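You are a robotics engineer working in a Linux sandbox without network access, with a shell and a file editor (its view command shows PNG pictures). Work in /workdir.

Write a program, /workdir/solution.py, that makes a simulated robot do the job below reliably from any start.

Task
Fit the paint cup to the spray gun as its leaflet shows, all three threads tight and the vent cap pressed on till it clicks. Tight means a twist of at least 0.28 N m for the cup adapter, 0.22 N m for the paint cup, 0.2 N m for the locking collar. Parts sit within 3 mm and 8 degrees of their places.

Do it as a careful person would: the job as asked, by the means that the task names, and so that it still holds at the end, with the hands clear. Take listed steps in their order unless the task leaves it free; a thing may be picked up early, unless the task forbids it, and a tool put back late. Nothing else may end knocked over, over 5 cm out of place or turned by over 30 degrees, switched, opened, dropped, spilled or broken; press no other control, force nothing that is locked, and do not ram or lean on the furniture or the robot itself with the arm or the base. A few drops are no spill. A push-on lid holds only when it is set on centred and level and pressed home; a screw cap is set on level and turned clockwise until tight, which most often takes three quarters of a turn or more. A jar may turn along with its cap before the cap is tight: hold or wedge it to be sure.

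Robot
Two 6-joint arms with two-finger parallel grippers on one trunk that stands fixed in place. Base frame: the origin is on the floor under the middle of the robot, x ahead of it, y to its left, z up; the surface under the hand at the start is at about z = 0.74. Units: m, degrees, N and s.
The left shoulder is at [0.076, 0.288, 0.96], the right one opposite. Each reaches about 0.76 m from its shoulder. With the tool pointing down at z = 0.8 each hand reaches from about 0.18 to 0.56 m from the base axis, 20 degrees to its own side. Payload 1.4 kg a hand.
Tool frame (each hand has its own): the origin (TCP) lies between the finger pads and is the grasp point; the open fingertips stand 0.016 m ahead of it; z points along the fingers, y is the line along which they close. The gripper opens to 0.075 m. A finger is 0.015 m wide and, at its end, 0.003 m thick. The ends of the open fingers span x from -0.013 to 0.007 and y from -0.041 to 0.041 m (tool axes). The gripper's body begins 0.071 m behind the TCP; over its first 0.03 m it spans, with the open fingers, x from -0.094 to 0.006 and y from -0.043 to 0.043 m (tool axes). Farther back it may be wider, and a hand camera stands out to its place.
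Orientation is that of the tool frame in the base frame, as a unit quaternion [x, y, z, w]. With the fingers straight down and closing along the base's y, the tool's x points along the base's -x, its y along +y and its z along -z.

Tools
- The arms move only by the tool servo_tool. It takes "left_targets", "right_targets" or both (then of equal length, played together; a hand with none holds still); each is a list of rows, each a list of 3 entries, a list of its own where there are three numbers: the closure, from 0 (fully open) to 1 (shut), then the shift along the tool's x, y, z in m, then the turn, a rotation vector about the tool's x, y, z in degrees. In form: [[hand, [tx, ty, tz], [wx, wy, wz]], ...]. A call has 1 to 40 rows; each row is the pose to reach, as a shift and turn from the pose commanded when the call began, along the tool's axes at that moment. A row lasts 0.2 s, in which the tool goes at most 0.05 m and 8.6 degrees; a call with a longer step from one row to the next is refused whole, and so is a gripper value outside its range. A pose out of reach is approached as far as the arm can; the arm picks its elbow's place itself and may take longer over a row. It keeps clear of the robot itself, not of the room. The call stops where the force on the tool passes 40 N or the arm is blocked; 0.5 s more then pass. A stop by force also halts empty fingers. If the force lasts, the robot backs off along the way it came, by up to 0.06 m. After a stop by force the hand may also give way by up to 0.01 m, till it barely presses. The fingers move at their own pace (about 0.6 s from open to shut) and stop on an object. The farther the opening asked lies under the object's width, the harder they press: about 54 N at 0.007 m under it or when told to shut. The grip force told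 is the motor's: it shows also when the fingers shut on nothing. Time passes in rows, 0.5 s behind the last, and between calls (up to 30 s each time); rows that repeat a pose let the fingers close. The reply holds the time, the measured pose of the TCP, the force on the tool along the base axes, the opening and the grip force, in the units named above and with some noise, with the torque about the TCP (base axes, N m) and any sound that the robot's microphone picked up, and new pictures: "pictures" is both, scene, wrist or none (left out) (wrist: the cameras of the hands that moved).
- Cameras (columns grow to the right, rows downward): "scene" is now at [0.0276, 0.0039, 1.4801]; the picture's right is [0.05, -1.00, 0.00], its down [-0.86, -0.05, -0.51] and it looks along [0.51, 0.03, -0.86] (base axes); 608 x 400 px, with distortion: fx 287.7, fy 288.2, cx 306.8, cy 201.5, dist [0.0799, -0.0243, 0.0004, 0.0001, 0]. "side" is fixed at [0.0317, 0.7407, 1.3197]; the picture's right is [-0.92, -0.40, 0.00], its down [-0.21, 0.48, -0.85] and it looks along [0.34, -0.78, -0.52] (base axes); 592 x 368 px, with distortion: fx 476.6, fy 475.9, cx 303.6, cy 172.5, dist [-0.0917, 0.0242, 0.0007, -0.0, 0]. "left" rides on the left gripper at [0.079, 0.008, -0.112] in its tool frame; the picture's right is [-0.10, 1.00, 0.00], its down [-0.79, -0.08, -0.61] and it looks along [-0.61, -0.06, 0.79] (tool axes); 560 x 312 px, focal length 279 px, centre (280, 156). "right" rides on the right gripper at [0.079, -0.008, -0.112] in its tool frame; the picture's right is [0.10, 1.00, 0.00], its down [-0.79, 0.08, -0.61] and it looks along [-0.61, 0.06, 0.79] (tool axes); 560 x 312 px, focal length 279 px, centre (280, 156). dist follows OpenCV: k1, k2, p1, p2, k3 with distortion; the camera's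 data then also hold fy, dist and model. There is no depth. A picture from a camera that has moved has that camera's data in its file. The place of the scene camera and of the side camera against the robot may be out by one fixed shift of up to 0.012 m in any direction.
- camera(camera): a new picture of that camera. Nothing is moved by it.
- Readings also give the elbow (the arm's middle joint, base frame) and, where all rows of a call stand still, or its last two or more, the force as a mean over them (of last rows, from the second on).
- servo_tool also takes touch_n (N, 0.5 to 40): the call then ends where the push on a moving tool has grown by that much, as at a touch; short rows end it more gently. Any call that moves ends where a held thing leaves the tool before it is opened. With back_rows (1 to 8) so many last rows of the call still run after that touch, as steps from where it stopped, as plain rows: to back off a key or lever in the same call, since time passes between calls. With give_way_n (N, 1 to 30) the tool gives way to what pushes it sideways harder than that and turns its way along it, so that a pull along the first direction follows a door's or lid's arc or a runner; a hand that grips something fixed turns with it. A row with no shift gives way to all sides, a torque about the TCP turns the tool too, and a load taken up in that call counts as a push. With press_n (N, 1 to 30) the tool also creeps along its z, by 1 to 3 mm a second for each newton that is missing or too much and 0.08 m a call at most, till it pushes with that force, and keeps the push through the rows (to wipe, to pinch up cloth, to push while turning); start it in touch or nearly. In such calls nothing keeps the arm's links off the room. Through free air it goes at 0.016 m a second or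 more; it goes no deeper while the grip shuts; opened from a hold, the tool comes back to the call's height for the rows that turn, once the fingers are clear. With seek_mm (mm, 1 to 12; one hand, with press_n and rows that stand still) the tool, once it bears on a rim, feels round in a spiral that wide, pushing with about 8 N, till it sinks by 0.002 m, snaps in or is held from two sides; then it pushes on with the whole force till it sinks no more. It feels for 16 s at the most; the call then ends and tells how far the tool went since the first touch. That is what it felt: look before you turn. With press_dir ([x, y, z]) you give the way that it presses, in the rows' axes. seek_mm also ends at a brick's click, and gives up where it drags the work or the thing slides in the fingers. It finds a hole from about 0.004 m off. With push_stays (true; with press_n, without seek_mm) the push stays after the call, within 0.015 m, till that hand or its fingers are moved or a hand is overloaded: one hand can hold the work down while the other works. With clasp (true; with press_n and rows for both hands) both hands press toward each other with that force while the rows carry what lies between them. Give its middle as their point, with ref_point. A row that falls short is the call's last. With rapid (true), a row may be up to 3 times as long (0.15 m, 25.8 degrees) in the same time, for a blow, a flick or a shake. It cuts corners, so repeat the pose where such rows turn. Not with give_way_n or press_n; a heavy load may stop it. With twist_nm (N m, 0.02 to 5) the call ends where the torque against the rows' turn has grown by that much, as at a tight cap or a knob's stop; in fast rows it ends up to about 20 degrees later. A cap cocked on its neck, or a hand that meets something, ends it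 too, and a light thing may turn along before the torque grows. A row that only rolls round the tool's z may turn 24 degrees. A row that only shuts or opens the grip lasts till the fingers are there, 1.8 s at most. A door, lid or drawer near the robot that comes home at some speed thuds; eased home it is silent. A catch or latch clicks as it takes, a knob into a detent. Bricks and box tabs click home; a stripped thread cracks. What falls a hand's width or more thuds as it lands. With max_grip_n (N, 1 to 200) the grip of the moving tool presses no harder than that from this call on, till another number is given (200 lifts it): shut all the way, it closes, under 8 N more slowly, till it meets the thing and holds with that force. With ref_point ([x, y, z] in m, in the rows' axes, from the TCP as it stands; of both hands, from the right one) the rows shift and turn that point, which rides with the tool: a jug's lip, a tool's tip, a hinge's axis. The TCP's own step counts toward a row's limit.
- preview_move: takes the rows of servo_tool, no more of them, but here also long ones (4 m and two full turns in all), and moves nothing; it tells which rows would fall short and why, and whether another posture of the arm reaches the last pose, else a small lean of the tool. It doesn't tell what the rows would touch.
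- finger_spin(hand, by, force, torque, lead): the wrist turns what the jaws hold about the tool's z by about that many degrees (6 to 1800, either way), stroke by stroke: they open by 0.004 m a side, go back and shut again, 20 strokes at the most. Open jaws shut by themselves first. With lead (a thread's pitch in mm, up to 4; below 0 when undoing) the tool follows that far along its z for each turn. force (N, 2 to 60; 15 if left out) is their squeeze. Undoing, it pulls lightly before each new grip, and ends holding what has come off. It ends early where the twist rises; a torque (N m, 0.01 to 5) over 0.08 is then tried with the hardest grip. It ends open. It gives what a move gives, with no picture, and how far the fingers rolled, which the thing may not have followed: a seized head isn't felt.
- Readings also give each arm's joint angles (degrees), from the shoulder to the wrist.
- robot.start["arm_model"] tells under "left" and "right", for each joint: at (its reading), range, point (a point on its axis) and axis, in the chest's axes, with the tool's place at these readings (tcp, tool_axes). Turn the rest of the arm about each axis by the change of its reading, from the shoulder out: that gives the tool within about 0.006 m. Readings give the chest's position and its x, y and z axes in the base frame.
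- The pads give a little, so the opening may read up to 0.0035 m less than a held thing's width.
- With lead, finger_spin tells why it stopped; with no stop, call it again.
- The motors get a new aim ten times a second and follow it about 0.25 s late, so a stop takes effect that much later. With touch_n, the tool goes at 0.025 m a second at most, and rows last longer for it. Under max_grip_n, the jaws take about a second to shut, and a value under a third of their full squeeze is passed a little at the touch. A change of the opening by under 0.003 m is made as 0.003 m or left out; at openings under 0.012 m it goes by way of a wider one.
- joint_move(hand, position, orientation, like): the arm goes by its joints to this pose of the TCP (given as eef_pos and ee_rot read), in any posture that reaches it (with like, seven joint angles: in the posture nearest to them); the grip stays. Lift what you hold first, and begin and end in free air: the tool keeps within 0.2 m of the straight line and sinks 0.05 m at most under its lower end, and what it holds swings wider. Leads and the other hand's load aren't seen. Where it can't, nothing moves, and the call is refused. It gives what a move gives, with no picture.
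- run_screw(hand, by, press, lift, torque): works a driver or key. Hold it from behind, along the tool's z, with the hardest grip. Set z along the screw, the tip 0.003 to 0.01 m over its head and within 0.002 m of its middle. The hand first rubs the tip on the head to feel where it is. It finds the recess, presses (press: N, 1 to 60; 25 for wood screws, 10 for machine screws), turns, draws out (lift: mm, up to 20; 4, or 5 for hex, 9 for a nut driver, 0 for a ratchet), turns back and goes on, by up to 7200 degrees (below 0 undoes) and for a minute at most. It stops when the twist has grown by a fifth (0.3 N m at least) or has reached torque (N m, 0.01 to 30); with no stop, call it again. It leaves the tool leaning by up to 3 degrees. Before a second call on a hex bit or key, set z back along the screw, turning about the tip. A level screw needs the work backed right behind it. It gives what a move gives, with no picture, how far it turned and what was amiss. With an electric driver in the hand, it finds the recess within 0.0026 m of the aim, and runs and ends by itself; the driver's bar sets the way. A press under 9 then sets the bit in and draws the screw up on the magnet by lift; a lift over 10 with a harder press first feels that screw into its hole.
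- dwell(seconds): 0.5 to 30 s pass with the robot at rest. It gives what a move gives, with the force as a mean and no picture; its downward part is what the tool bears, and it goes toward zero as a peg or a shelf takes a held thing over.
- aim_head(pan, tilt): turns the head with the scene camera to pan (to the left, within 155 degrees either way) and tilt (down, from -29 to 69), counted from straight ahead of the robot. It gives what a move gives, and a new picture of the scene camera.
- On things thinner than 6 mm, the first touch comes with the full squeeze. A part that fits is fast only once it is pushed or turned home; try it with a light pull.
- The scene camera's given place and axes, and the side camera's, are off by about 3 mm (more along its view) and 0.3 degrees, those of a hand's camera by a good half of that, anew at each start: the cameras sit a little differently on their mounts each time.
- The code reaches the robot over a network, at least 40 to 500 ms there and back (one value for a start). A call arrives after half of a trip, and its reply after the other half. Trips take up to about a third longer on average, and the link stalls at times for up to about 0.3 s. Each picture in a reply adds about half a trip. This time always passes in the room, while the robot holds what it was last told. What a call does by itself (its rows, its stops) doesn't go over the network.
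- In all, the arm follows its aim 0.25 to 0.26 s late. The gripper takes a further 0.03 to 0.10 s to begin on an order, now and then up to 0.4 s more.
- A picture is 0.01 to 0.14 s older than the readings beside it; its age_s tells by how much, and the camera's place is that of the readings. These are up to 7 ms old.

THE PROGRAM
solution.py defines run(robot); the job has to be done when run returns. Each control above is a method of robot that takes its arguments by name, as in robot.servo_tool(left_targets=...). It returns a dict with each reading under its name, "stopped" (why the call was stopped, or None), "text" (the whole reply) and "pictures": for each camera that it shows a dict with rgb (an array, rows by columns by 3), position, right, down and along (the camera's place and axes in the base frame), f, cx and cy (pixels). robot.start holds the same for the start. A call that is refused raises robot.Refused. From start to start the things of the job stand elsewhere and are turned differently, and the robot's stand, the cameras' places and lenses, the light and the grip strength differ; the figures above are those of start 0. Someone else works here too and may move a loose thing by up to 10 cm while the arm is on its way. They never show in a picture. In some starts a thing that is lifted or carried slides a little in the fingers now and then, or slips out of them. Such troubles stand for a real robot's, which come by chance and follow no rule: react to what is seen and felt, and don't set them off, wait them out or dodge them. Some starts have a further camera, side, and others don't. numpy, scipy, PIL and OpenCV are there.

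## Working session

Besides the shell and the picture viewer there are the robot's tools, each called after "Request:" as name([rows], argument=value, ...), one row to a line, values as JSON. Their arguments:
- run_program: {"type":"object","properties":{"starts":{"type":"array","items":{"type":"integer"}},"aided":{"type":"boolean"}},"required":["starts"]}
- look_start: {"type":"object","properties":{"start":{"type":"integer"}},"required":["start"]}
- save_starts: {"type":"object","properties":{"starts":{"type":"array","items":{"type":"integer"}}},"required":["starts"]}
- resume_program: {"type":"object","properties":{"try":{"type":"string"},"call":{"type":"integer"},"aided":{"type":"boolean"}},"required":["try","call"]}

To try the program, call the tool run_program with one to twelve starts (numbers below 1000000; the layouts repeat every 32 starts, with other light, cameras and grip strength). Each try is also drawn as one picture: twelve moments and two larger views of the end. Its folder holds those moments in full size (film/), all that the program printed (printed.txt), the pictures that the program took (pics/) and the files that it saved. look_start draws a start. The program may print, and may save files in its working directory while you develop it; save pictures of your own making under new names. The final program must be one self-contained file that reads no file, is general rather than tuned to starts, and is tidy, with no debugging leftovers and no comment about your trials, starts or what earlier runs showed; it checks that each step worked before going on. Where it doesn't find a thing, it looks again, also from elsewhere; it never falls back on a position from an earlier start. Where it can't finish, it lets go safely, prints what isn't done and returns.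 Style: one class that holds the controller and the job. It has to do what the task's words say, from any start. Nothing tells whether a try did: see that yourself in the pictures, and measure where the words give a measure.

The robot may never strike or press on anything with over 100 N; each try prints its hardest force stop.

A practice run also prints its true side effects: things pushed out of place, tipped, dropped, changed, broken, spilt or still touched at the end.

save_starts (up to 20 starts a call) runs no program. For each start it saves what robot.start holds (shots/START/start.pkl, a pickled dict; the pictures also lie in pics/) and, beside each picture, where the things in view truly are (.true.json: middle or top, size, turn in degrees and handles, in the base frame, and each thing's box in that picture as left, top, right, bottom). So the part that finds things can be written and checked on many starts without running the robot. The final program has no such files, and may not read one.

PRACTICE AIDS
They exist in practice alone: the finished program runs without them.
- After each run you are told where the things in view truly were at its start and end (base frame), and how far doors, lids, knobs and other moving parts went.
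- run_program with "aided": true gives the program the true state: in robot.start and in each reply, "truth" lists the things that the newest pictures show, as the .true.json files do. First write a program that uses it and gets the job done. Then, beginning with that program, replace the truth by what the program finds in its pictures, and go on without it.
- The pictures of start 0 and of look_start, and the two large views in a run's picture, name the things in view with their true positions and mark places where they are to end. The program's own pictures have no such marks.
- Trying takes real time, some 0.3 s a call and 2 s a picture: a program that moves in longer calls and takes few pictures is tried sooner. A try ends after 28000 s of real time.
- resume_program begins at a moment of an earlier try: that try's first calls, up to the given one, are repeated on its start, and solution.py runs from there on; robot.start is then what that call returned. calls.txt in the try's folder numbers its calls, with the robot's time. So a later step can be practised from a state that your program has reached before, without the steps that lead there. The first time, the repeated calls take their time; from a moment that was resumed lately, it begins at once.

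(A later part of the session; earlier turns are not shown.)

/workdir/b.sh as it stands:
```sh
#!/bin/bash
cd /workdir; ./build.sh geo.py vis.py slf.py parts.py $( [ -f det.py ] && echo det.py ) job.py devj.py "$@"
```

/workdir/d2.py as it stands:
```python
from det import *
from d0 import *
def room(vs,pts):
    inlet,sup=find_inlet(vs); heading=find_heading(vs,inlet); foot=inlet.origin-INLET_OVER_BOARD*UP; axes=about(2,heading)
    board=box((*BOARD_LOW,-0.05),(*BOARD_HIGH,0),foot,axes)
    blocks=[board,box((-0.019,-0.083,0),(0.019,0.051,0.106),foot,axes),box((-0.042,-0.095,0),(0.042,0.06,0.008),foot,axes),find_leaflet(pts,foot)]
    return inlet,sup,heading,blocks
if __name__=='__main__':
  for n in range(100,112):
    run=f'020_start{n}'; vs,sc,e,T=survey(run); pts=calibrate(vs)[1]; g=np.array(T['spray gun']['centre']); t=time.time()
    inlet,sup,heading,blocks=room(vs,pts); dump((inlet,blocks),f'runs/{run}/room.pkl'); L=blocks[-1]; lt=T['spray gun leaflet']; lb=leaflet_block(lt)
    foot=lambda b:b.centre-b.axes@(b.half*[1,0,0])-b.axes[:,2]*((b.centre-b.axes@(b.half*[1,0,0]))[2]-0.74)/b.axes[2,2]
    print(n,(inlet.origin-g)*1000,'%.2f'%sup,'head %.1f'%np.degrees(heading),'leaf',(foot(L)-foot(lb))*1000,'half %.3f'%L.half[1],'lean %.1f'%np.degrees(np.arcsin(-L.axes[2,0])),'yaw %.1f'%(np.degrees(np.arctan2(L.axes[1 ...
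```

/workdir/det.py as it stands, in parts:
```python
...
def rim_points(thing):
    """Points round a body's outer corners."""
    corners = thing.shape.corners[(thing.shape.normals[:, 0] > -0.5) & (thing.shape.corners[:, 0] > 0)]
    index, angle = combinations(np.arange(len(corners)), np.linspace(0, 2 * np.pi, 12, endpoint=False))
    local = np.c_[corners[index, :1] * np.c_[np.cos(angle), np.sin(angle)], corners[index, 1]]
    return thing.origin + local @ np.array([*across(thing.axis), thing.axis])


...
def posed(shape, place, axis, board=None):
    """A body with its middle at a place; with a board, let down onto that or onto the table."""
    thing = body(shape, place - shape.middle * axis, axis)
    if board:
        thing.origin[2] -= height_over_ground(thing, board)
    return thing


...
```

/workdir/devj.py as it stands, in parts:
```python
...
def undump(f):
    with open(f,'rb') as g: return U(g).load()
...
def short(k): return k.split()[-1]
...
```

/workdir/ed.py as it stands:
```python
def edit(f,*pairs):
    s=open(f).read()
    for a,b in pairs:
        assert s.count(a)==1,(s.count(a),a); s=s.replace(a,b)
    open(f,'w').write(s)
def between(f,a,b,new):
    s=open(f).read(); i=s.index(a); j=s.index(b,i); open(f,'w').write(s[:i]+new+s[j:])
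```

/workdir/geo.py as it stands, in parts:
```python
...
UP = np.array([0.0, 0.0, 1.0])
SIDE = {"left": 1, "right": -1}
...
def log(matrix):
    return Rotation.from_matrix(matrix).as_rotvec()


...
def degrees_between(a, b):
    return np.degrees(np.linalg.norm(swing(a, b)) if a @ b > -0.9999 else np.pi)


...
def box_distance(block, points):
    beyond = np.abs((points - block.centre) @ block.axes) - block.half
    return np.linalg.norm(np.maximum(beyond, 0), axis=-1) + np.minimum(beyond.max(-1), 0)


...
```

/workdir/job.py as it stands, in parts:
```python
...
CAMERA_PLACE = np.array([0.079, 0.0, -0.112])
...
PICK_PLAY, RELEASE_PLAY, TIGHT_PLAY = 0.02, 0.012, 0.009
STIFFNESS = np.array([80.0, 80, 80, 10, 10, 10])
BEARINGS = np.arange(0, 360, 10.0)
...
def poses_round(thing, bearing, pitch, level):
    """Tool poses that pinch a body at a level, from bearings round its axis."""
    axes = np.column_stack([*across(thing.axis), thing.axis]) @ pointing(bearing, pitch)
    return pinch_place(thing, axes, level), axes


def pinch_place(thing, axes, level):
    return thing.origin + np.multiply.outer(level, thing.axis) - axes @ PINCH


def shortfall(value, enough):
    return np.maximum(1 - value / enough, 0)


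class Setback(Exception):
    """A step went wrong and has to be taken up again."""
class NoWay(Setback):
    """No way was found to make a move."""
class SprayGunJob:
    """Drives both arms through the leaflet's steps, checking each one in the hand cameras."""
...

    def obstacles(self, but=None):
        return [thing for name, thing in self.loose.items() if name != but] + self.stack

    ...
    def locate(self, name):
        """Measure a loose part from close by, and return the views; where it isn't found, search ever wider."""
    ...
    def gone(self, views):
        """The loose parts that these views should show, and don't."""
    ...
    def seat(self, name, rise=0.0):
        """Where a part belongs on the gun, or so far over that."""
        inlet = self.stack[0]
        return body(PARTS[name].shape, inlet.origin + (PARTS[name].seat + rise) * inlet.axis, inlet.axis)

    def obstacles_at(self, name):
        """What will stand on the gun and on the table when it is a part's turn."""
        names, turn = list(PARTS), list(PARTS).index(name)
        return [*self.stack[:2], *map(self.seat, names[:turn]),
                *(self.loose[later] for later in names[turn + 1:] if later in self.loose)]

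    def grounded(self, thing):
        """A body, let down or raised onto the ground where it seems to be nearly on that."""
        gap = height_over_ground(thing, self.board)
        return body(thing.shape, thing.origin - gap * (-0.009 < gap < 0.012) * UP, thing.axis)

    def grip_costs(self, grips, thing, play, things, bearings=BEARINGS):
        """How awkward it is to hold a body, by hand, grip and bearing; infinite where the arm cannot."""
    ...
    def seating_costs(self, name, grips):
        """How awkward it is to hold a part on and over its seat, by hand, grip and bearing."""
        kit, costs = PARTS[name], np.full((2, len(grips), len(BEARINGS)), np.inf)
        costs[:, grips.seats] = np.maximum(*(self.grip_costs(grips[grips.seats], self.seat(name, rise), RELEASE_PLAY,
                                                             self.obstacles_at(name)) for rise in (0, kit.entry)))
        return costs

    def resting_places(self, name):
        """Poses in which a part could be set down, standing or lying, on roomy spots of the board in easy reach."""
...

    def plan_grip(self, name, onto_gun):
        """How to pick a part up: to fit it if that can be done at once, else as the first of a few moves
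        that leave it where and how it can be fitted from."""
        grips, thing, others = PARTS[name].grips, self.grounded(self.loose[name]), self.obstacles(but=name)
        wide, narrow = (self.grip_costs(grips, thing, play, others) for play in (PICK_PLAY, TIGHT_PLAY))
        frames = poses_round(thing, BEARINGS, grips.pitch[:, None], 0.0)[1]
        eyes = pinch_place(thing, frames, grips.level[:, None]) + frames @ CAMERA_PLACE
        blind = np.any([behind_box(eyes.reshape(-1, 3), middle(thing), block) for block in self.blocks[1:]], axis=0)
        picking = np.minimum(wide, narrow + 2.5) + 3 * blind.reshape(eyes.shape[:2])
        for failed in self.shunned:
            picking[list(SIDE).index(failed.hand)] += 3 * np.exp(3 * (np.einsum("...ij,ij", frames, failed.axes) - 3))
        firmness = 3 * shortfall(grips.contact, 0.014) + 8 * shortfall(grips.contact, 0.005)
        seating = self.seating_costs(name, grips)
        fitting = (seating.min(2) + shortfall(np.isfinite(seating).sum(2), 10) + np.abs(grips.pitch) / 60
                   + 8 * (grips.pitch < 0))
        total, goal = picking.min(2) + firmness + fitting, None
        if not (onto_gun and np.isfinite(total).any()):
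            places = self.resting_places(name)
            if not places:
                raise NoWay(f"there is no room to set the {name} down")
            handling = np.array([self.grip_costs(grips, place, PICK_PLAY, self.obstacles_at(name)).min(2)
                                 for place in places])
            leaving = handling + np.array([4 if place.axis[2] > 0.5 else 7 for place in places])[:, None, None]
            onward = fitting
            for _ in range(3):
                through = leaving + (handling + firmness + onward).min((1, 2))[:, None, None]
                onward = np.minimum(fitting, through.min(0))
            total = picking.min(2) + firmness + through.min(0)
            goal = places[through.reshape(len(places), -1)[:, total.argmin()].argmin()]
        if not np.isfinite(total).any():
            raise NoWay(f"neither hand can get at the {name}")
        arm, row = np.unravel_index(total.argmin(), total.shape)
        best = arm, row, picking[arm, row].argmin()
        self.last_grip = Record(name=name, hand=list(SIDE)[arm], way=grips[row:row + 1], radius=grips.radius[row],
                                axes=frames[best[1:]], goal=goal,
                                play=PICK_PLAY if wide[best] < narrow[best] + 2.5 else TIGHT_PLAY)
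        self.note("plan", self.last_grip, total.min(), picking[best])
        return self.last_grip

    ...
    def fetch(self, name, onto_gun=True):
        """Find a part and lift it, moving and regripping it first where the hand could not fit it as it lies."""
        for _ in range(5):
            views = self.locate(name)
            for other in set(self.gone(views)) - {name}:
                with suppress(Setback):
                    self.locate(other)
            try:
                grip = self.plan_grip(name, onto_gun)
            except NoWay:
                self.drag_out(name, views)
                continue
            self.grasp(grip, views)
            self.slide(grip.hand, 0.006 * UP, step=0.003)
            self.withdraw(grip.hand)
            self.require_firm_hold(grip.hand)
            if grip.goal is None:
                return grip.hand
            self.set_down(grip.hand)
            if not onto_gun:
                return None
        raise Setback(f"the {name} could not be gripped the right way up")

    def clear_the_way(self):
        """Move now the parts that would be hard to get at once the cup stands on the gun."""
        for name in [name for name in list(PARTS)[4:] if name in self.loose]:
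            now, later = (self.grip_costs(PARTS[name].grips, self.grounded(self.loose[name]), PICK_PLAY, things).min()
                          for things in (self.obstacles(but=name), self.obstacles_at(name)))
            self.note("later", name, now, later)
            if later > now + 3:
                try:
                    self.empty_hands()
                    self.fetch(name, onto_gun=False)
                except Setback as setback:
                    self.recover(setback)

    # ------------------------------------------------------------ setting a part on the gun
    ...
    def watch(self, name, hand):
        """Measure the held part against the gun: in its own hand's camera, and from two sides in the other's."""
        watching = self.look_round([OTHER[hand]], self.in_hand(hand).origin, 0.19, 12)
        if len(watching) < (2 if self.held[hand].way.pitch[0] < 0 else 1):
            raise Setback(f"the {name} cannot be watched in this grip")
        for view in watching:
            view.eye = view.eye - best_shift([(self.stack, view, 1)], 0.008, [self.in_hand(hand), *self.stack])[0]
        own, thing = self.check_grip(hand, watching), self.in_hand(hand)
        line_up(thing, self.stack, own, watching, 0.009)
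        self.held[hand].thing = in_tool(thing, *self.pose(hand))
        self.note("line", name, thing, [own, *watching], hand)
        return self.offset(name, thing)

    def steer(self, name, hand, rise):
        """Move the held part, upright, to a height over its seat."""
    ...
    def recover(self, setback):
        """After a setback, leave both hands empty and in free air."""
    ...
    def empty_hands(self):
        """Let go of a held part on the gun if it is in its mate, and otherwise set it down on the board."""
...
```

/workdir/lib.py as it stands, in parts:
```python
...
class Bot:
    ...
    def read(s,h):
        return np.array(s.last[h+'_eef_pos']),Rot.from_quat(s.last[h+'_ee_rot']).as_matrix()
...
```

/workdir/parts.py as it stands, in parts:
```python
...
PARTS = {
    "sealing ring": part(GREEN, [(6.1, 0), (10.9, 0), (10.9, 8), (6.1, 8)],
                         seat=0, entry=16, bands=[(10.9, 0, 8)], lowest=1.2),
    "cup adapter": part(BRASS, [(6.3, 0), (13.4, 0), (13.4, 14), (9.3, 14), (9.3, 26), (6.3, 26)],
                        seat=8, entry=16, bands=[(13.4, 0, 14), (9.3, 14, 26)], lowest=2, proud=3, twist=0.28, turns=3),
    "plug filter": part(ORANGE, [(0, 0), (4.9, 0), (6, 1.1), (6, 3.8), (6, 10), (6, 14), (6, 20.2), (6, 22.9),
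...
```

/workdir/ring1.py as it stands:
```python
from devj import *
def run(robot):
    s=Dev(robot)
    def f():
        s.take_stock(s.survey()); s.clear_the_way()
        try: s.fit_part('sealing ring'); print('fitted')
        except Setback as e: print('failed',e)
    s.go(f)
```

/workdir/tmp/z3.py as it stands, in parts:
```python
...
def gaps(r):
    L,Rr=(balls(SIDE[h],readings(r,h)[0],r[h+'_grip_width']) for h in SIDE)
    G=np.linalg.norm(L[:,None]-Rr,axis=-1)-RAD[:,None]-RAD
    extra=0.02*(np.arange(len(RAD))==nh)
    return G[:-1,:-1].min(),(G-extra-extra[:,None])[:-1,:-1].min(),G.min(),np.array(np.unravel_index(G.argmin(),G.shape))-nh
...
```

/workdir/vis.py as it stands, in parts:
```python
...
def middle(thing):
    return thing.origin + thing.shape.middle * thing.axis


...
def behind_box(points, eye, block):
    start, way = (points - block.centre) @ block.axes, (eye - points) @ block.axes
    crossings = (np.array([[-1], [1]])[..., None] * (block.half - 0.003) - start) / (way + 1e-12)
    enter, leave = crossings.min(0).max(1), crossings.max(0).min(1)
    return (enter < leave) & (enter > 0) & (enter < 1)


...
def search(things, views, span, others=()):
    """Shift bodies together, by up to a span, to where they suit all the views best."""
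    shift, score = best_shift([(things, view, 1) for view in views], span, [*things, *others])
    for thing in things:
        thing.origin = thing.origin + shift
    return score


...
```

```bash
cd /workdir && cat > q9.py <<'E'
import glob,re,collections
rows=[]
for f in sorted(glob.glob('runs/0[23]*/log.txt')):
    run=f.split('/')[1]
    if int(run[:3])<23: continue
    L=open(f).read().split('\n')
    for i,l in enumerate(L):
        m=re.search(r'plan (\w+) (\w+) r (\d+) pitch (-?\d+) level ([\d.-]+) contact ([\d.]+) play (\d+) cost ([\d.]+)/([\d.]+)(.*)',l)
        if not m: continue
        out='?'
        for k in L[i+1:]:
            if 'SETBACK' in k: out=k.split('SETBACK')[1].strip(); break
            if ' plan ' in k or ' inspect ' in k or 'CAPPED' in k: out='ok'; break
        rows.append((float(m[8]),float(m[9]),m[1],int(m[4]),float(m[6]),int(m[7]),'GOAL' in m[10],out,run))
print(len(rows))
for lo,hi in ((0,.5),(.5,1),(1,2),(2,3),(3,4),(4,6),(6,9),(9,99)):
    r=[x for x in rows if lo<=x[0]<hi]
    c=collections.Counter(re.sub(r'the (sealing ring|cup adapter|plug filter|paint cup|cup liner|paint strainer|cup lid|locking collar|vent cap)','X',x[7])[:28] for x in r)
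    print(lo,hi,len(r),dict(c))
for x in sorted(rows)[::-1]:
    if x[0]>2.4 or x[3]<0: print(x)
E
python q9.py | cut -c1-260
```

```text
475
0 0.5 388 {'ok': 366, 'X slipped out of the fingers': 10, 'X is no longer where it was': 6, 'X has slid in the fingers': 2, 'the fingers missed X': 2, 'row 9 steps farther than a r': 1, 'X does not slip onto its mat': 1}
0.5 1 20 {'ok': 19, 'X is no longer where it was': 1}
1 2 22 {'ok': 13, 'X is no longer where it was': 6, 'the fingers missed X': 2, 'row 4 steps farther than a r': 1}
2 3 9 {'ok': 6, 'X is no longer where it was': 2, 'the fingers missed X': 1}
3 4 6 {'ok': 3, 'X is no longer where it was': 1, 'the fingers missed X': 2}
4 6 12 {'X is no longer where it was': 1, 'ok': 6, 'the fingers missed X': 3, 'the right arm found no clear': 1, 'the left hand did not get to': 1}
6 9 12 {'ok': 8, 'the right hand did not get t': 2, 'X slipped out of the fingers': 1, 'the fingers missed X': 1}
9 99 6 {'the right hand did not get t': 2, 'ok': 3, 'X is no longer where it was': 1}
(18.1, 22.3, 'cap', -35, 4.0, 20, False, 'ok', '023_start18')
(12.0, 16.2, 'cap', -35, 4.0, 20, False, 'the right hand did not get to its place', '023_start18')
(11.6, 15.8, 'cap', -35, 4.0, 9, False, 'the right hand did not get to its place', '023_start18')
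(11.0, 13.8, 'ring', 50, 5.0, 9, False, 'ok', '030_start476')
(10.0, 11.5, 'adapter', -50, 12.5, 20, False, 'the cup adapter is no longer where it was', '025_start238')
(9.4, 18.5, 'filter', -40, 14.0, 9, True, 'ok', '027_start297')
(8.6, 12.8, 'cap', -35, 4.0, 9, False, 'the right hand did not get to its place', '023_start18')
(8.5, 10.6, 'liner', 60, 9.5, 20, False, 'ok', '023_start12')
(8.2, 25.2, 'filter', 130, 17.5, 20, True, 'ok', '023_start9')
(7.7, 14.8, 'collar', 45, 7.0, 20, True, 'ok', '026_start281')
(7.3, 21.0, 'cap', -130, 5.0, 20, True, 'ok', '025_start250')
(7.1, 16.6, 'cup', 105, 7.0, 20, True, 'ok', '023_start5')
(7.1, 9.5, 'ring', 20, 5.0, 9, False, 'the sealing ring slipped out of the fingers', '030_start476')
(6.9, 10.0, 'strainer', 55, 4.0, 9, False, 'ok', '023_start21')
(6.7, 9.8, 'filter', 60, 4.5, 20, False, 'ok', '026_start278')
(6.6, 9.4, 'ring', 50, 5.0, 9, False, 'the fingers missed the sealing ring', '030_start508')
(6.2, 15.7, 'cup', 105, 7.0, 20, True, 'ok', '027_start293')
(6.2, 9.0, 'ring', 55, 5.0, 9, False, 'the right hand did not get to its place', '030_start476')
(5.7, 8.1, 'cap', 50, 6.5, 20, False, 'ok', '027_start311')
(5.6, 8.4, 'ring', 50, 5.0, 9, False, 'ok', '030_start444')
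(5.5, 7.6, 'liner', 60, 9.5, 20, False, 'ok', '027_start268')
(5.4, 8.4, 'adapter', 50, 4.0, 20, False, 'the fingers missed the cup adapter', '025_start238')
(5.3, 7.4, 'liner', 60, 9.5, 9, False, 'the right arm found no clear way', '026_start280')
(4.9, 6.8, 'liner', 55, 9.5, 20, False, 'the cup liner is no longer where it was', '023_start12')
(4.8, 7.6, 'ring', 50, 5.0, 9, False, 'the fingers missed the sealing ring', '030_start412')
(4.7, 6.7, 'cap', 25, 8.0, 20, False, 'ok', '027_start273')
(4.6, 7.1, 'cap', 50, 6.5, 20, False, 'the left hand did not get to its place', '027_start311')
(4.3, 11.4, 'cap', 20, 8.0, 20, True, 'ok', '027_start306')
(4.2, 6.9, 'ring', 50, 5.0, 20, False, 'the fingers missed the sealing ring', '026_start284')
(4.1, 7.0, 'ring', 45, 4.0, 20, False, 'ok', '023_start15')
(3.7, 6.5, 'cap', 40, 4.0, 20, False, 'the fingers missed the vent cap', '027_start273')
(3.4, 6.3, 'ring', 45, 4.0, 20, False, 'ok', '023_start23')
(3.4, 6.2, 'cap', 40, 4.0, 20, False, 'the fingers missed the vent cap', '027_start273')
(3.3, 5.7, 'ring', 20, 5.0, 20, False, 'ok', '026_start284')
(3.1, 4.2, 'filter', 0, 10.0, 20, False, 'ok', '026_start272')
(3.0, 6.0, 'adapter', 50, 4.0, 20, False, 'the cup adapter is no longer where it was', '025_start238')
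(2.9, 5.8, 'filter', -40, 4.0, 20, False, 'the plug filter is no longer where it was', '025_start240')
(2.6, 5.7, 'filter', 85, 10.0, 20, False, 'ok', '023_start9')
(2.6, 4.3, 'adapter', 50, 10.0, 20, False, 'ok', '026_start280')
(2.5, 5.4, 'cap', 40, 4.0, 20, False, 'the fingers missed the vent cap', '027_start273')
(2.3, 5.6, 'filter', -45, 7.0, 20, False, 'the plug filter is no longer where it was', '025_start240')
(1.4, 3.9, 'strainer', -25, 7.0, 20, False, 'ok', '025_start225')
(1.3, 3.2, 'adapter', -40, 9.5, 20, False, 'ok', '025_start238')
(1.2, 13.2, 'cap', -130, 12.5, 20, True, 'ok', '027_start311')
(1.2, 13.2, 'cap', -130, 12.5, 20, True, 'ok', '025_start231')
(1.1, 13.1, 'cap', -130, 12.5, 20, True, 'ok', '023_start23')
(1.0, 4.4, 'ring', -50, 7.0, 20, False, 'ok', '025_start227')
(0.9, 4.5, 'filter', -50, 5.5, 20, False, 'the plug filter is no longer where it was', '025_start240')
(0.7, 2.1, 'collar', -35, 15.0, 20, False, 'ok', '025_start234')
(0.6, 1.9, 'filter', -10, 9.0, 20, False, 'ok', '025_start240')
(0.2, 0.8, 'adapter', -5, 11.5, 20, False, 'ok', '023_start9')
(0.2, 0.8, 'adapter', -5, 11.5, 20, False, 'ok', '023_start31')
(0.1, 9.0, 'liner', -130, 16.0, 20, True, 'ok', '023_start0')
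(0.0, 10.6, 'strainer', -45, 8.5, 20, False, 'ok', '027_start297')
(0.0, 10.1, 'liner', -40, 9.0, 20, False, 'ok', '026_start280')
(0.0, 3.2, 'ring', -40, 4.5, 20, False, 'ok', '023_start0')
(0.0, 2.6, 'strainer', -45, 8.5, 20, False, 'the paint strainer slipped out of the fingers', '025_start230')
(0.0, 2.6, 'strainer', -45, 8.5, 20, False, 'ok', '023_start9')
(0.0, 2.5, 'liner', -35, 8.5, 20, False, 'ok', '025_start227')
(0.0, 2.3, 'ring', -5, 4.5, 20, False, 'ok', '023_start9')
(0.0, 2.3, 'liner', -40, 9.0, 20, False, 'ok', '025_start232')
(0.0, 1.8, 'collar', -40, 15.5, 20, False, 'ok', '025_start232')
(0.0, 1.1, 'filter', -5, 9.5, 20, False, 'ok', '023_start31')
(0.0, 0.7, 'adapter', -5, 11.5, 20, False, 'ok', '025_start227')
(0.0, 0.6, 'adapter', -5, 11.5, 20, False, 'ok', '025_start250')
(0.0, 0.6, 'adapter', -5, 11.5, 20, False, 'ok', '025_start240')
(0.0, 0.6, 'adapter', -5, 11.5, 20, False, 'ok', '025_start237')
(0.0, 0.6, 'adapter', -5, 11.5, 20, False, 'ok', '025_start231')
(0.0, 0.6, 'adapter', -5, 11.5, 20, False, 'ok', '023_start26')
```

```bash
cd /workdir && ls *.py | tr '\n' ' '; cat d7.py | head -40; cat q4.py | head -40; cat ed.py; ls runs/030_start412
```

```text
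a1.py a2.py a3.py a4.py ba.py c1.py cal.py d0.py d1.py d10.py d11.py d12.py d13.py d2.py d3.py d4.py d5.py d6.py d7.py d8.py d9.py det.py dev.py devj.py dv.py ed.py ex1.py ex10.py ex11.py ex2.py ex3.py ex4.py ex5.py ex6.py ex7.py ex8.py ex9.py fd.py final.py fitk.py full.py geo.py job.py k1.py kin.py lib.py m1.py m2.py m3.py m4.py m5.py parts.py prof.py pv.py q1.py q2.py q3.py q4.py q5.py q6.py q7.py q8.py q9.py ring1.py slf.py solution.py t1.py t10.py t11.py t12.py t13.py t14.py t15.py t16.py t17.py t2.py t3.py t4.py t5.py t6.py t7.py t8.py t9.py tcal.py tools.py unused.py vis.py from det import *
from d0 import *
from d2 import room
from tools import truth
import glob
RUNS=sorted(r[5:] for r in glob.glob('runs/020_*')+glob.glob('runs/021_*'))
def sphere(step,low=0,high=180):
    return [a for t in np.arange(low,high+1,step) for a in cone(UP,t,max(1,int(round(360*np.sin(np.radians(t))/step))))]
def scene(run):
    vs,sc,e,T=survey(run); T={**truth(int(run.split('start')[1])%32),**T}
    inlet,blocks,ref=undump(f'runs/{run}/ref.pkl')
    for v in vs: v.blocks=blocks
    return vs,inlet,blocks,ref,T,e
if __name__=='__main__':
  for run in RUNS[int(sys.argv[1])::2]:
    vs,sc,e,T=survey(run); T={**truth(int(run.split('start')[1])%32),**T}
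    pts=undump(f'runs/{run}/points.pkl') if os.path.exists(f'runs/{run}/points.pkl') else calibrate(vs)[1]
    inlet,sup,heading,blocks=room(vs,pts); g=np.array(T['spray gun']['centre']); off=inlet.origin-g-[0,0.017,0.046]
    for v in vs: v.blocks=blocks
    ref={}; out=[]
    for k,kit in PARTS.items():
        sh=kit.shape; c=np.array(T[k]['centre'])+off; near=best_views(body(sh,c-sh.middle*UP),vs,6); t=T[k]['tilt']
        cands=[]
        for a in cone(UP,t,1 if t in(0,180) else int(10+50*np.sin(np.radians(t)))):
            b=body(sh,c-sh.middle*a,a); b.score=search([b],near,0.006) if near else 0; cands.append(b)
        b=max(cands,key=lambda b:b.score)
        if near: fit([group([b],0.003,4)],near); b.score=rating(b,near,[])
        ref[k]=b; out.append(f"{k.split()[-1][:4]} {t} n{len(near)} {b.score:.2f} h{height_over_ground(b,blocks[0])*1000:.1f}")
    dump((inlet,blocks,ref),f'runs/{run}/ref.pkl'); print(run[9:],len(pts),off*1000,'%.2f'%sup,'|'.join(out),flush=True)
from devj import *
import glob,sys
for d in sorted(glob.glob(f'runs/{sys.argv[1]}_start*')):
    L=open(d+'/log.txt').read().split('\n'); vs=undump(d+'/views.pkl'); out=[]
    for name in ('cup adapter','paint cup','locking collar'):
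        ns=[int(l.split()[0][1:]) for l in L if f'inspect {short(name)} ' in l and '[' in l]
        ys=[[v for v in vs if v.n<=n][-1].T[name] for n in ns]
        out.append(short(name)+' '+' '.join(f"{y['centre'][2]*1000:.0f}:{(ys[0]['yaw']-y['yaw']+180)%360-180:.0f}" for y in ys)+f" end {(ys[0]['yaw']-vs[-1].T[name]['yaw']+180)%360-180:.0f}" if ys else '')
    print(d[5:],' | '.join(out))
def edit(f,*pairs):
    s=open(f).read()
    for a,b in pairs:
        assert s.count(a)==1,(s.count(a),a); s=s.replace(a,b)
    open(f,'w').write(s)
def between(f,a,b,new):
    s=open(f).read(); i=s.index(a); j=s.index(b,i); open(f,'w').write(s[:i]+new+s[j:])
calls.pkl
calls.txt
cp62.pkl
film
film.png
log.txt
pics
printed.txt
sheet0.png
solution.py
views.pkl
```

```bash
cd /workdir && cp job.py old/job_028.py && cat > r1.py <<'E'
from devj import *
import glob,sys,time
def load(f):
    s=SprayGunJob.__new__(SprayGunJob); vars(s).update(undump(f)[0]); s.note=lambda *a:None; return s
def first_cp(d): return sorted(glob.glob(d+'/cp*.pkl'),key=lambda f:int(f.split('cp')[-1][:-4]))
def both(s,name):
    out=[]
    def note(what,G,c,pc): out.append(f"{G.hand[0]} p{G.way[0].pitch:.0f} c{G.way[0].contact*1000:.1f} play{G.play*1000:.0f} pick {pc:.1f} tot {c:.1f}"+(' GOAL' if G.goal else ''))
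    s.note=note
    for onto in (True,False):
        t=time.process_time()
        try: s.plan_grip(name,onto); out[-1]+=f' {time.process_time()-t:.0f}s'
        except NoWay as e: out.append(str(e))
        if onto and len(out) and 'pick' in out[0] and (float(out[0].split('pick')[1].split()[0])<1.5 and ' p-' not in out[0] or 'GOAL' in out[0]): return None
    return ' || '.join(out)
if __name__=='__main__':
    seen={}
    for d in sorted(glob.glob('runs/02[3567]_start*')+glob.glob('runs/030_start*'))[::-1]:
        seen.setdefault(int(d.split('start')[1])%32,d)
    for lay in sorted(seen)[int(sys.argv[1])::2]:
        cps=first_cp(seen[lay])
        if not cps: continue
        s=load(cps[0]); s.shunned=[]
        for name in PARTS:
            if name in s.loose:
                r=both(s,name)
                if r: print(lay,short(name),'tilt %.0f'%degrees_between(s.loose[name].axis,UP),r,flush=True)
                del s.loose[name]
            s.stack.append(s.seat(name))
E
export OMP_NUM_THREADS=1; (timeout 560 python r1.py 0 > tmp/r0.txt 2>&1 &  timeout 560 python r1.py 1 > tmp/r1.txt 2>&1; wait); cat tmp/r0.txt tmp/r1.txt | sort -n
```

```text
0 ring tilt 33 r p50 c5.0 play20 pick 2.3 tot 5.0 1s || l p-35 c5.5 play20 pick 0.3 tot 10.4 GOAL 29s
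1 strainer tilt 1 l p-25 c7.0 play20 pick 1.7 tot 12.1 5s || l p-25 c8.5 play20 pick 1.6 tot 8.5 GOAL 41s
3 liner tilt 19 l p65 c9.0 play20 pick 3.7 tot 6.1 7s || r p-35 c9.5 play20 pick 0.1 tot 6.8 GOAL 42s
3 ring tilt 31 l p-50 c5.5 play20 pick 0.8 tot 12.4 1s || l p-50 c5.5 play20 pick 0.8 tot 12.9 GOAL 31s
6 strainer tilt 25 r p55 c8.5 play20 pick 2.3 tot 4.4 3s || r p55 c8.5 play20 pick 2.3 tot 10.2 GOAL 34s
9 strainer tilt 23 r p-45 c8.5 play20 pick 0.1 tot 10.6 2s || r p-50 c8.5 play20 pick 0.1 tot 10.4 GOAL 36s
10 collar tilt 1 r p60 c7.5 play20 pick 2.7 tot 5.2 4s || l p-35 c15.0 play20 pick 0.8 tot 5.4 GOAL 39s
16 filter tilt 1 l p0 c10.0 play20 pick 3.1 tot 4.2 3s || l p-10 c14.0 play20 pick 1.1 tot 6.2 GOAL 29s
17 filter tilt 6 l p50 c9.5 play20 pick 1.8 tot 3.5 3s || l p-5 c14.0 play20 pick 0.2 tot 5.6 GOAL 31s
```

```bash
cd /workdir && cat > r2.py <<'E'
from r1 import *
d=sys.argv[1]; s=load(first_cp(d)[0]); s.shunned=[]; s.loose={}
print(d,s.stack[0].origin)
for name in sys.argv[2].split(','):
    s.stack=s.stack[:2]+[s.seat(n) for n in list(PARTS)[:list(PARTS).index(name)]]
    sh=PARTS[name].shape; print(name,'(rows x, cols y from +0.08 to -0.10)')
    for x in (0.08,0.06,0.045,0.03,0,-0.03,-0.045,-0.06,-0.08):
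        row=''
        for y in (0.07,0.04,0.0,-0.03,-0.06,-0.1):
            t=posed(sh,s.stack[0].origin+[x,y,0],UP,s.board)
            pl=s.blocks[7]
            if box_distance(pl,rim_points(t)).min()<0.0005: t.origin[2]+=0.006
            if min(box_distance(b,rim_points(t)).min() for b in s.blocks[3:7])<0: row+='     #'; continue
            c=min(s.grip_costs(PARTS[name].grips,t,PICK_PLAY,s.stack).min(),2.5+s.grip_costs(PARTS[name].grips,t,TIGHT_PLAY,s.stack).min())
            row+=' %5.1f'%c
        print('%6.3f'%x,row,flush=True)
E
export OMP_NUM_THREADS=1; ls -d runs/027_* | tr '\n' ' '; (timeout 560 python r2.py runs/030_start412 "sealing ring,plug filter,vent cap" > tmp/r0.txt 2>&1 &  timeout 560 python r2.py runs/023_start31 "sealing ring,plug filter,vent cap" > tmp/r1.txt 2>&1; wait); paste tmp/r0.txt tmp/r1.txt
```

```text
runs/027_start268 runs/027_start270 runs/027_start273 runs/027_start288 runs/027_start292 runs/027_start293 runs/027_start297 runs/027_start303 runs/027_start306 runs/027_start309 runs/027_start311 runs/027_start317 runs/030_start412 [0.5 0.  0.9]	runs/023_start31 [0.4 0.1 0.9]
sealing ring (rows x, cols y from +0.08 to -0.10)	sealing ring (rows x, cols y from +0.08 to -0.10)
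 0.080    0.0   1.1   inf   4.3   1.5   0.0	 0.080    0.0   0.0   0.2   0.2   0.0   0.0
 0.060    0.0   3.1   inf   inf   1.6   1.1	 0.060    0.0   0.0   1.3   0.3   0.5   0.0
 0.045    0.0   0.5   inf   inf   3.9   0.0	 0.045    0.0   0.0   0.5   0.0   0.0   0.0
 0.030    0.0   0.5   inf   inf   inf   0.0	 0.030    0.0   0.0   0.6   1.2   1.2   0.0
 0.000    0.0   0.7     #     #     #   0.0	 0.000    0.0   0.7     #     #     #   0.1
-0.030    0.0   0.4   0.9   0.9   0.8   0.0	-0.030    0.0   0.0   0.5   0.6   0.6   0.0
-0.045    0.0   0.0   0.0   0.0   0.0   0.0	-0.045    0.0   0.0   0.0   0.0   0.0   0.0
-0.060    0.0   0.0   0.0   0.0   0.0   0.0	-0.060    0.0   0.0   0.0   0.0   0.0   0.0
-0.080    0.0   0.0   0.0   0.0   0.0   0.0	-0.080    0.0   0.0   0.0   0.0   0.0   0.0
plug filter (rows x, cols y from +0.08 to -0.10)	plug filter (rows x, cols y from +0.08 to -0.10)
 0.080    0.0   0.0   3.8   2.7   0.5   0.0	 0.080    0.0   0.0   0.0   0.0   0.0   0.0
 0.060    0.0   0.1   3.5   inf   0.3   0.0	 0.060    0.0   0.0   0.4   0.0   0.0   0.0
 0.045    0.0   0.3   7.3   5.1   0.9   0.0	 0.045    0.0   0.0   0.7   0.0   0.0   0.0
 0.030    0.0   0.6   inf   inf  11.0   0.0	 0.030    0.0   0.0   1.0   0.6   0.7   0.0
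 0.000    0.0   0.6     #     #     #   0.0	 0.000    0.0   0.6     #     #     #   0.0
-0.030    0.0   0.0   0.1   0.1   0.0   0.0	-0.030    0.0   0.0   0.0   0.1   0.0   0.0
-0.045    0.0   0.0   0.0   0.0   0.0   0.0	-0.045    0.0   0.0   0.0   0.0   0.0   0.0
-0.060    0.0   0.0   0.0   0.0   0.0   0.0	-0.060    0.0   0.0   0.0   0.0   0.0   0.0
-0.080    0.0   0.0   0.0   0.0   0.0   0.0	-0.080    0.0   0.0   0.0   0.0   0.0   0.0
vent cap (rows x, cols y from +0.08 to -0.10)	vent cap (rows x, cols y from +0.08 to -0.10)
 0.080    0.0   0.2   inf   4.3   1.3   0.0	 0.080    0.0   0.0   0.0   0.1   0.0   0.0
 0.060    0.0   2.1   inf   inf   2.5   0.0	 0.060    0.0   0.0   1.6   0.2   0.2   0.0
 0.045    0.0   0.4   inf   inf   3.4   0.0	 0.045    0.0   0.0   5.1   0.9   0.0   0.0
 0.030    0.0   1.1   inf   inf   inf   0.0	 0.030    0.0   0.9   inf   4.6   1.1   0.0
 0.000    0.0   1.1     #     #     #   0.0	 0.000    0.0   1.1     #     #     #   0.0
-0.030    0.0   0.4   0.4   0.5   0.4   0.0	-0.030    0.0   0.4   0.4   0.5   0.3   0.0
-0.045    0.0   0.0   0.0   0.0   0.0   0.0	-0.045    0.0   0.0   0.4   0.4   0.0   0.0
-0.060    0.0   0.0   0.0   0.0   0.0   0.0	-0.060    0.0   0.0   0.0   0.0   0.0   0.0
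-0.080    0.0   0.0   0.0   0.0   0.0   0.0	-0.080    0.0   0.0   0.0   0.0   0.0   0.0
```

```bash
cd /workdir && cat > q10.py <<'E'
import glob,re
n=0
for f in sorted(glob.glob('runs/0[23]*/log.txt')):
    run=f.split('/')[1]
    if int(run[:3])<22: continue
    L=open(f).read().split('\n'); n+=1
    gx=[l for l in L if ' inlet ' in l]
    for i,l in enumerate(L):
        m=re.search(r'SETBACK the \w+ (\w+) slipped',l)
        if not m: continue
        prev=[k.split()[2] for k in L[:i] if k.startswith('[') and '   >' not in k][-3:]
        nxt=[k for k in L[i+1:] if re.search(rf'(close|inspect) {m[1]} 0\.[4-9]',k)][:1]
        print(run,gx[0].split('inlet')[1][:8] if gx else '',m[1],prev,re.sub(r' +',' ',nxt[0].split(']',1)[1][:62]) if nxt else None)
print(n)
E
python q10.py
```

```text
022_start4  [393.   cup ['line', 'line', 'line'] None
023_start0  [444.8  liner ['sight', 'shut', 'grip']  close liner 0.46 [ 165.3 260.2 -105.5] tilt 180 vs truth [-1
023_start21  [544.8  adapter ['plan', 'sight', 'shut']  close adapter 0.77 [-108.3 -11.9 -96.6] tilt 1 vs truth [-4
025_start230  [394.9  strainer ['sight', 'shut', 'grip']  close strainer 0.92 [ -73.8 111.3 -103.8] tilt 0 vs truth [-
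025_start230  [394.9  lid ['sight', 'shut', 'grip']  close lid 0.70 [ -7.7 -235.5 -97.1] tilt 1 vs truth [-2.7 -
025_start230  [394.9  lid ['sight', 'shut', 'grip']  close lid 0.74 [ 1.3 -229.8 -97.3] tilt 1 vs truth [-2.7 -
025_start240  [394.3  adapter ['plan', 'sight', 'shut']  close adapter 0.81 [ -94.4 302.9 -100.6] tilt 1 vs truth [-1
026_start278  [443.9  filter ['sight', 'shut', 'grip']  close filter 0.41 [ -60.2 58.7 -104.7] tilt 88 vs truth [-3
027_start293  [493.4  liner ['sight', 'shut', 'grip']  close liner 0.61 [ 22.4 121. -89.7] tilt 86 vs truth [-1.6 -
027_start303  [493.9  lid ['sight', 'shut', 'grip']  close lid 0.78 [-105.5 -36.8 -97.7] tilt 0 vs truth [0.5 0.
030_start412  [492.3  ring ['plan', 'sight', 'shut']  close ring 0.60 [-158.8 301. -120.7] tilt 18 vs truth [ 1.2
030_start476  [491.9  ring ['grip', 'grip', 'line']  close ring 0.83 [ -61.9 24.5 -108.4] tilt 1 vs truth [-2.9 
59
```

```bash
cd /workdir && python - <<'E'
from ed import *
between('job.py','''    def plan_grip(self, name, onto_gun):''','''        if not np.isfinite(total).any():
            raise NoWay(f"neither hand can get at the {name}")
        arm, row''','''    def picking_cost(self, name, things):
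        return self.grip_costs(PARTS[name].grips, self.grounded(self.loose[name]), PICK_PLAY, things).min()

    def hindrance(self, name):
        """The loose neighbour that had better be moved before a part is picked up, or None."""
        if self.picking_cost(name, self.obstacles(but=name)) <= self.picking_cost(name, self.stack) + HEMMED_IN:
            return None
        nearest = sorted(self.loose, key=lambda other: np.linalg.norm(self.loose[other].origin - self.loose[name].origin))
        return min(nearest[1:4], key=lambda other: self.picking_cost(name, self.obstacles(but=(name, other))))

    def detours(self, name, firmness, fitting):
        """Places to set a part down, and the cost of getting it onto the gun by way of each, by hand and grip."""
        places, onward = self.resting_places(name), fitting
        if not places:
            return [None], np.full((1, *fitting.shape), np.inf)
        handling = np.array([self.grip_costs(PARTS[name].grips, place, PICK_PLAY, self.obstacles_at(name)).min(2)
                             for place in places])
        leaving = handling + REGRIP + np.array([3 * (place.axis[2] < 0.5) for place in places])[:, None, None]
        for _ in range(3):
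            through = leaving + (handling + firmness + onward).min((1, 2))[:, None, None]
            onward = np.minimum(fitting, through.min(0))
        return places, through

    def plan_grip(self, name, onto_gun):
        """How to pick a part up: to fit it at once, or, where that is harder, as the first of a few moves
        that leave it where and how it can be fitted from."""
        grips, thing, others = PARTS[name].grips, self.grounded(self.loose[name]), self.obstacles(but=name)
        wide, narrow = (self.grip_costs(grips, thing, play, others) for play in (PICK_PLAY, TIGHT_PLAY))
        frames = poses_round(thing, BEARINGS, grips.pitch[:, None], 0.0)[1]
        eyes = pinch_place(thing, frames, grips.level[:, None]) + frames @ CAMERA_PLACE
        blind = np.any([behind_box(eyes.reshape(-1, 3), middle(thing), block) for block in self.blocks[1:]], axis=0)
        picking = 2 * np.minimum(wide, narrow + 2.5) + 4 * blind.reshape(eyes.shape[:2])
        for failed in self.shunned:
            picking[list(SIDE).index(failed.hand)] += 4 * np.exp(3 * (np.einsum("...ij,ij", frames, failed.axes) - 3))
        firmness = 3 * shortfall(grips.contact, 0.014) + 8 * shortfall(grips.contact, 0.005)
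        seating = self.seating_costs(name, grips)
        fitting = (seating.min(2) + shortfall(np.isfinite(seating).sum(2), 10) + np.abs(grips.pitch) / 60
                   + 10 * (grips.pitch < 0))
        lifting = picking.min(2) + firmness
        total, goal = lifting + (fitting if onto_gun else np.inf), None
        if total.min() > lifting.min() + REGRIP + (firmness + fitting).min():
            places, through = self.detours(name, firmness, fitting)
            if (lifting + through).min() < total.min():
                total = lifting + through.min(0)
                goal = places[through.reshape(len(places), -1)[:, total.argmin()].argmin()]
''')
edit('job.py',
('''    def obstacles(self, but=None):
        return [thing for name, thing in self.loose.items() if name != but] + self.stack''','''    def obstacles(self, but=()):
        return [thing for name, thing in self.loose.items() if name not in np.atleast_1d(but)] + self.stack'''),
('''STIFFNESS = np''','''REGRIP, HEMMED_IN = 4, 3
STIFFNESS = np'''),
('''        for _ in range(5):
            views = self.locate(name)
            for other in set(self.gone(views)) - {name}:
                with suppress(Setback):
                    self.locate(other)
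            try:''','''        for attempt in range(7):
            self.empty_hands()
            views = self.locate(name)
            for other in set(self.gone(views)) - {name}:
                with suppress(Setback):
                    self.locate(other)
            neighbour = self.hindrance(name) if onto_gun and attempt < 2 else None
            if neighbour:
                self.note("aside", neighbour)
                self.move_aside(neighbour)
                continue
            try:'''),
('''            now, later = (self.grip_costs(PARTS[name].grips, self.grounded(self.loose[name]), PICK_PLAY, things).min()
                          for things in (self.obstacles(but=name), self.obstacles_at(name)))
            self.note("later", name, now, later)
            if later > now + 3:
                try:
                    self.empty_hands()
                    self.fetch(name, onto_gun=False)
                except Setback as setback:
                    self.recover(setback)
''','''            now, later = (self.picking_cost(name, things)
                          for things in (self.obstacles(but=name), self.obstacles_at(name)))
            self.note("later", name, now, later)
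            if later > now + HEMMED_IN:
                self.move_aside(name)
'''),
('''    def clear_the_way(self):''','''    def move_aside(self, name):
        """Take a part to a roomy spot of the board."""
        try:
            self.fetch(name, onto_gun=False)
        except Setback as setback:
            self.recover(setback)

    def clear_the_way(self):'''),
('''        if len(watching) < (2 if self.held[hand].way.pitch[0] < 0 else 1):
            raise Setback(f"the {name} cannot be watched in this grip")
        for view''','''        if not watching:
            raise Setback(f"the {name} cannot be watched in this grip")
        for view'''),
('''        self.note("line", name, thing, [own, *watching], hand)
''','''        self.note("line", name, thing, [own, *watching], hand)
        if len(watching) < 2 and self.held[hand].way.pitch[0] < 0:
            raise Setback(f"the {name} cannot be watched from two sides in this grip")
'''))
E
grep -n "obstacles(but" job.py | wc -l; awk 'length>120' job.py
cat > r3.py <<'E'
from r1 import *
seen={}
for d in sorted(glob.glob('runs/02[3567]_start*')+glob.glob('runs/030_start*'))[::-1]:
    seen.setdefault(int(d.split('start')[1])%32,d)
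for lay in sorted(seen)[int(sys.argv[1])::2]:
    cps=first_cp(seen[lay])
    if not cps: continue
    s=load(cps[0]); s.shunned=[]
    for name in PARTS:
        if name in s.loose:
            out=[]
            s.note=lambda what,G,c,pc: out.append((f"{G.hand[0]} p{G.way[0].pitch:.0f} c{G.way[0].contact*1000:.1f} play{G.play*1000:.0f} pick {pc:.1f} tot {c:.1f}"+(f' GOAL {G.goal.axis.round(1)}' if G.goal else ''),pc>2 or G.goal or G.way[0].pitch<0))
            t=time.process_time(); h=s.hindrance(name); t1=time.process_time()
            try: s.plan_grip(name,True)
            except NoWay as e: out.append((str(e),1))
            if h or out[0][1]: print(lay,short(name),'tilt %.0f'%degrees_between(s.loose[name].axis,UP),'HINDER %s'%h if h else '',out[0][0],'%.0f %.0fs'%(t1-t,time.process_time()-t1),flush=True)
            del s.loose[name]
        s.stack.append(s.seat(name))
print('done',sorted(seen))
E
export OMP_NUM_THREADS=1; (python r3.py 0 > tmp/r0.txt 2>&1 &  python r3.py 1 > tmp/r1.txt 2>&1; wait); cat tmp/r0.txt tmp/r1.txt | sort -n
```

```text
11
        nearest = sorted(self.loose, key=lambda other: np.linalg.norm(self.loose[other].origin - self.loose[name].origin))
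Still running in the background as job /tmp/bash_jobs.1000/f786f059d158 (pid 12529).
```

```bash
cd /workdir; cat tmp/r0.txt tmp/r1.txt | sort -n
```

```text
0 cap tilt 45  r p-5 c6.5 play20 pick 8.5 tot 15.9 GOAL [0. 0. 1.] 1 33s
0 ring tilt 33  r p50 c5.0 play20 pick 4.5 tot 7.3 1 1s
done [0, 1, 2, 3, 4, 5, 6, 7, 8, 9, 10, 11, 12, 13, 14, 15, 16, 17, 18, 19, 20, 21, 22, 23, 24, 25, 26, 27, 28, 29, 30, 31]
done [0, 1, 2, 3, 4, 5, 6, 7, 8, 9, 10, 11, 12, 13, 14, 15, 16, 17, 18, 19, 20, 21, 22, 23, 24, 25, 26, 27, 28, 29, 30, 31]
1 strainer tilt 1  l p-25 c8.5 play20 pick 3.2 tot 10.1 GOAL [0. 0. 1.] 4 40s
2 cup tilt 91  r p135 c17.5 play20 pick 0.0 tot 8.1 GOAL [ 0.7 -0.7  0. ] 0 29s
3 liner tilt 19  r p-35 c9.5 play20 pick 0.2 tot 6.9 GOAL [0. 0. 1.] 6 42s
3 ring tilt 31  l p-50 c5.5 play20 pick 1.7 tot 13.8 GOAL [-0.7 -0.7  0. ] 0 28s
5 cup tilt 71  l p105 c7.0 play9 pick 18.5 tot 28.0 GOAL [0. 1. 0.] 0 29s
6 strainer tilt 25  r p55 c8.5 play20 pick 4.5 tot 6.6 2 3s
7 cap tilt 178  r p-130 c5.0 play20 pick 1.0 tot 14.6 GOAL [0. 1. 0.] 1 34s
7 cup tilt 91  l p110 c15.0 play20 pick 0.0 tot 7.8 GOAL [0. 1. 0.] 0 41s
9 strainer tilt 23  r p-50 c8.5 play20 pick 0.1 tot 10.4 GOAL [-0.7  0.7  0. ] 1 34s
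10 collar tilt 1  l p-35 c15.0 play20 pick 1.5 tot 6.1 GOAL [0. 0. 1.] 2 33s
12 liner tilt 1  r p60 c9.5 play20 pick 2.5 tot 4.6 1 1s
15 cap tilt 0  l p50 c8.0 play20 pick 2.2 tot 4.3 1 1s
16 cap tilt 1  l p40 c5.5 play20 pick 2.5 tot 5.0 2 3s
16 filter tilt 1  l p0 c10.0 play20 pick 4.3 tot 5.3 2 3s
19 strainer tilt 25  r p65 c8.0 play20 pick 5.2 tot 7.9 3 35s
21 strainer tilt 1  neither hand can get at the paint strainer 0 1s
22 cap tilt 14  l p-5 c6.5 play20 pick 0.8 tot 8.1 GOAL [0. 0. 1.] 2 35s
23 cap tilt 178  r p-130 c5.0 play20 pick 0.7 tot 14.3 GOAL [0. 1. 0.] 1 30s
24 adapter tilt 1  l p-20 c7.5 play20 pick 0.0 tot 6.1 GOAL [0. 0. 1.] 5 48s
24 filter tilt 2  l p50 c9.5 play20 pick 2.4 tot 4.2 3 4s
24 liner tilt 1  l p-10 c9.5 play20 pick 0.0 tot 6.5 GOAL [0. 0. 1.] 4 43s
24 strainer tilt 1  l p50 c5.5 play20 pick 4.0 tot 6.7 3 4s
26 cap tilt 180  r p155 c6.0 play20 pick 1.8 tot 22.2 GOAL [-0. -0. -1.] 3 35s
27 cup tilt 92  r p100 c14.0 play20 pick 2.1 tot 10.1 GOAL [0. 1. 0.] 0 33s
28 cup tilt 92  r p130 c15.5 play20 pick 0.0 tot 8.0 GOAL [0. 1. 0.] 0 33s
28 ring tilt 36  l p-15 c5.5 play20 pick 0.0 tot 9.1 GOAL [0. 0. 1.] 0 25s
29 cup tilt 92  l p125 c17.0 play20 pick 0.0 tot 7.9 GOAL [0. 1. 0.] 0 30s
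```

```bash
cd /workdir && python - <<'E'
from ed import *
edit('job.py',
('''        nearest = sorted(self.loose, key=lambda other: np.linalg.norm(self.loose[other].origin - self.loose[name].origin))
        return min(nearest[1:4], key=''','''        gaps = {other: np.linalg.norm(middle(thing) - middle(self.loose[name])) for other, thing in self.loose.items()}
        nearest = sorted(gaps, key=gaps.get)[1:4]
        return min(nearest, key='''),
('''        places, onward = self.resting_places(name), fitting
        if not places:
            return [None], np.full((1, *fitting.shape), np.inf)
        handling = np.array([self.grip_costs(PARTS[name].grips, place, PICK_PLAY, self.obstacles_at(name)).min(2)
                             for place in places])
        leaving = handling + REGRIP + np.array([3 * (place.axis[2] < 0.5) for place in places])[:, None, None]
''','''        kit, places, onward = PARTS[name], self.resting_places(name), fitting
        if not places:
            return [None], np.full((1, *fitting.shape), np.inf)
        handling = np.array([self.grip_costs(kit.grips, place, PICK_PLAY, self.obstacles_at(name)).min(2)
                             for place in places])
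        unsteady = np.array([place.axis[2] < 0.5 for place in places]) * (3 if kit.shape.high > kit.shape.radius else 6)
        leaving = handling + REGRIP + unsteady[:, None, None]
'''),
('+ 10 * (grips.pitch < 0))','+ 8 * (grips.pitch < 0))'))
E
awk 'length>120' job.py; ./b.sh ring1.py; python -m py_compile solution.py && echo ok
```

```text
ok
```

Request:
resume_program(try="029_start412", call=177, aided=true)

```text
start 412: the program ran to its end; ended at 614 s after 155 calls; force stops 1, the hardest at 40 N; side effects: none; picture: runs/031_start412/film.png
truly, at the start (base frame, m): sealing ring middle [0.341, 0.311, 0.75], turned 169.0 degrees; plug filter middle [0.513, 0.332, 0.761], turned 28.0 degrees; cup liner middle [0.419, -0.014, 0.771], turned -91.0 degrees; paint strainer middle [0.591, -0.061, 0.757], turned 153.0 degrees; cup lid middle [0.349, -0.268, 0.763], turned -144.0 degrees; cup adapter middle [0.455, 0.317, 0.762], turned 67.0 degrees; paint cup middle [0.66, -0.154, 0.766], turned 89.0 degrees; locking collar middle [0.585, -0.308, 0.767], turned 6.0 degrees; vent cap middle [0.519, -0.223, 0.756], turned -119.0 degrees; gun parts board middle [0.477, 0.003, 0.791], turned -90.0 degrees; spray gun middle [0.497, -0.014, 0.817], turned -90.0 degrees; spray gun leaflet middle [0.776, 0.08, 0.873], turned -87.0 degrees
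truly, at the end (base frame, m): sealing ring middle [0.5, 0.003, 0.867], turned 62.0 degrees; plug filter middle [0.515, 0.332, 0.761], turned 28.0 degrees; cup liner middle [0.424, -0.174, 0.771], turned -84.0 degrees; paint strainer middle [0.592, -0.061, 0.757], turned 153.0 degrees; cup lid middle [0.349, -0.268, 0.763], turned -144.0 degrees; cup adapter middle [0.457, 0.317, 0.762], turned 67.0 degrees; paint cup middle [0.66, -0.154, 0.766], turned 89.0 degrees; locking collar middle [0.585, -0.309, 0.767], turned 6.0 degrees; vent cap middle [0.519, -0.223, 0.756], turned -119.0 degrees; spray gun middle [0.499, -0.014, 0.817], turned -91.0 degrees; gun parts board middle [0.479, 0.003, 0.791], turned -90.0 degrees; spray gun leaflet middle [0.776, 0.08, 0.873], turned -87.0 degrees
fitted
```

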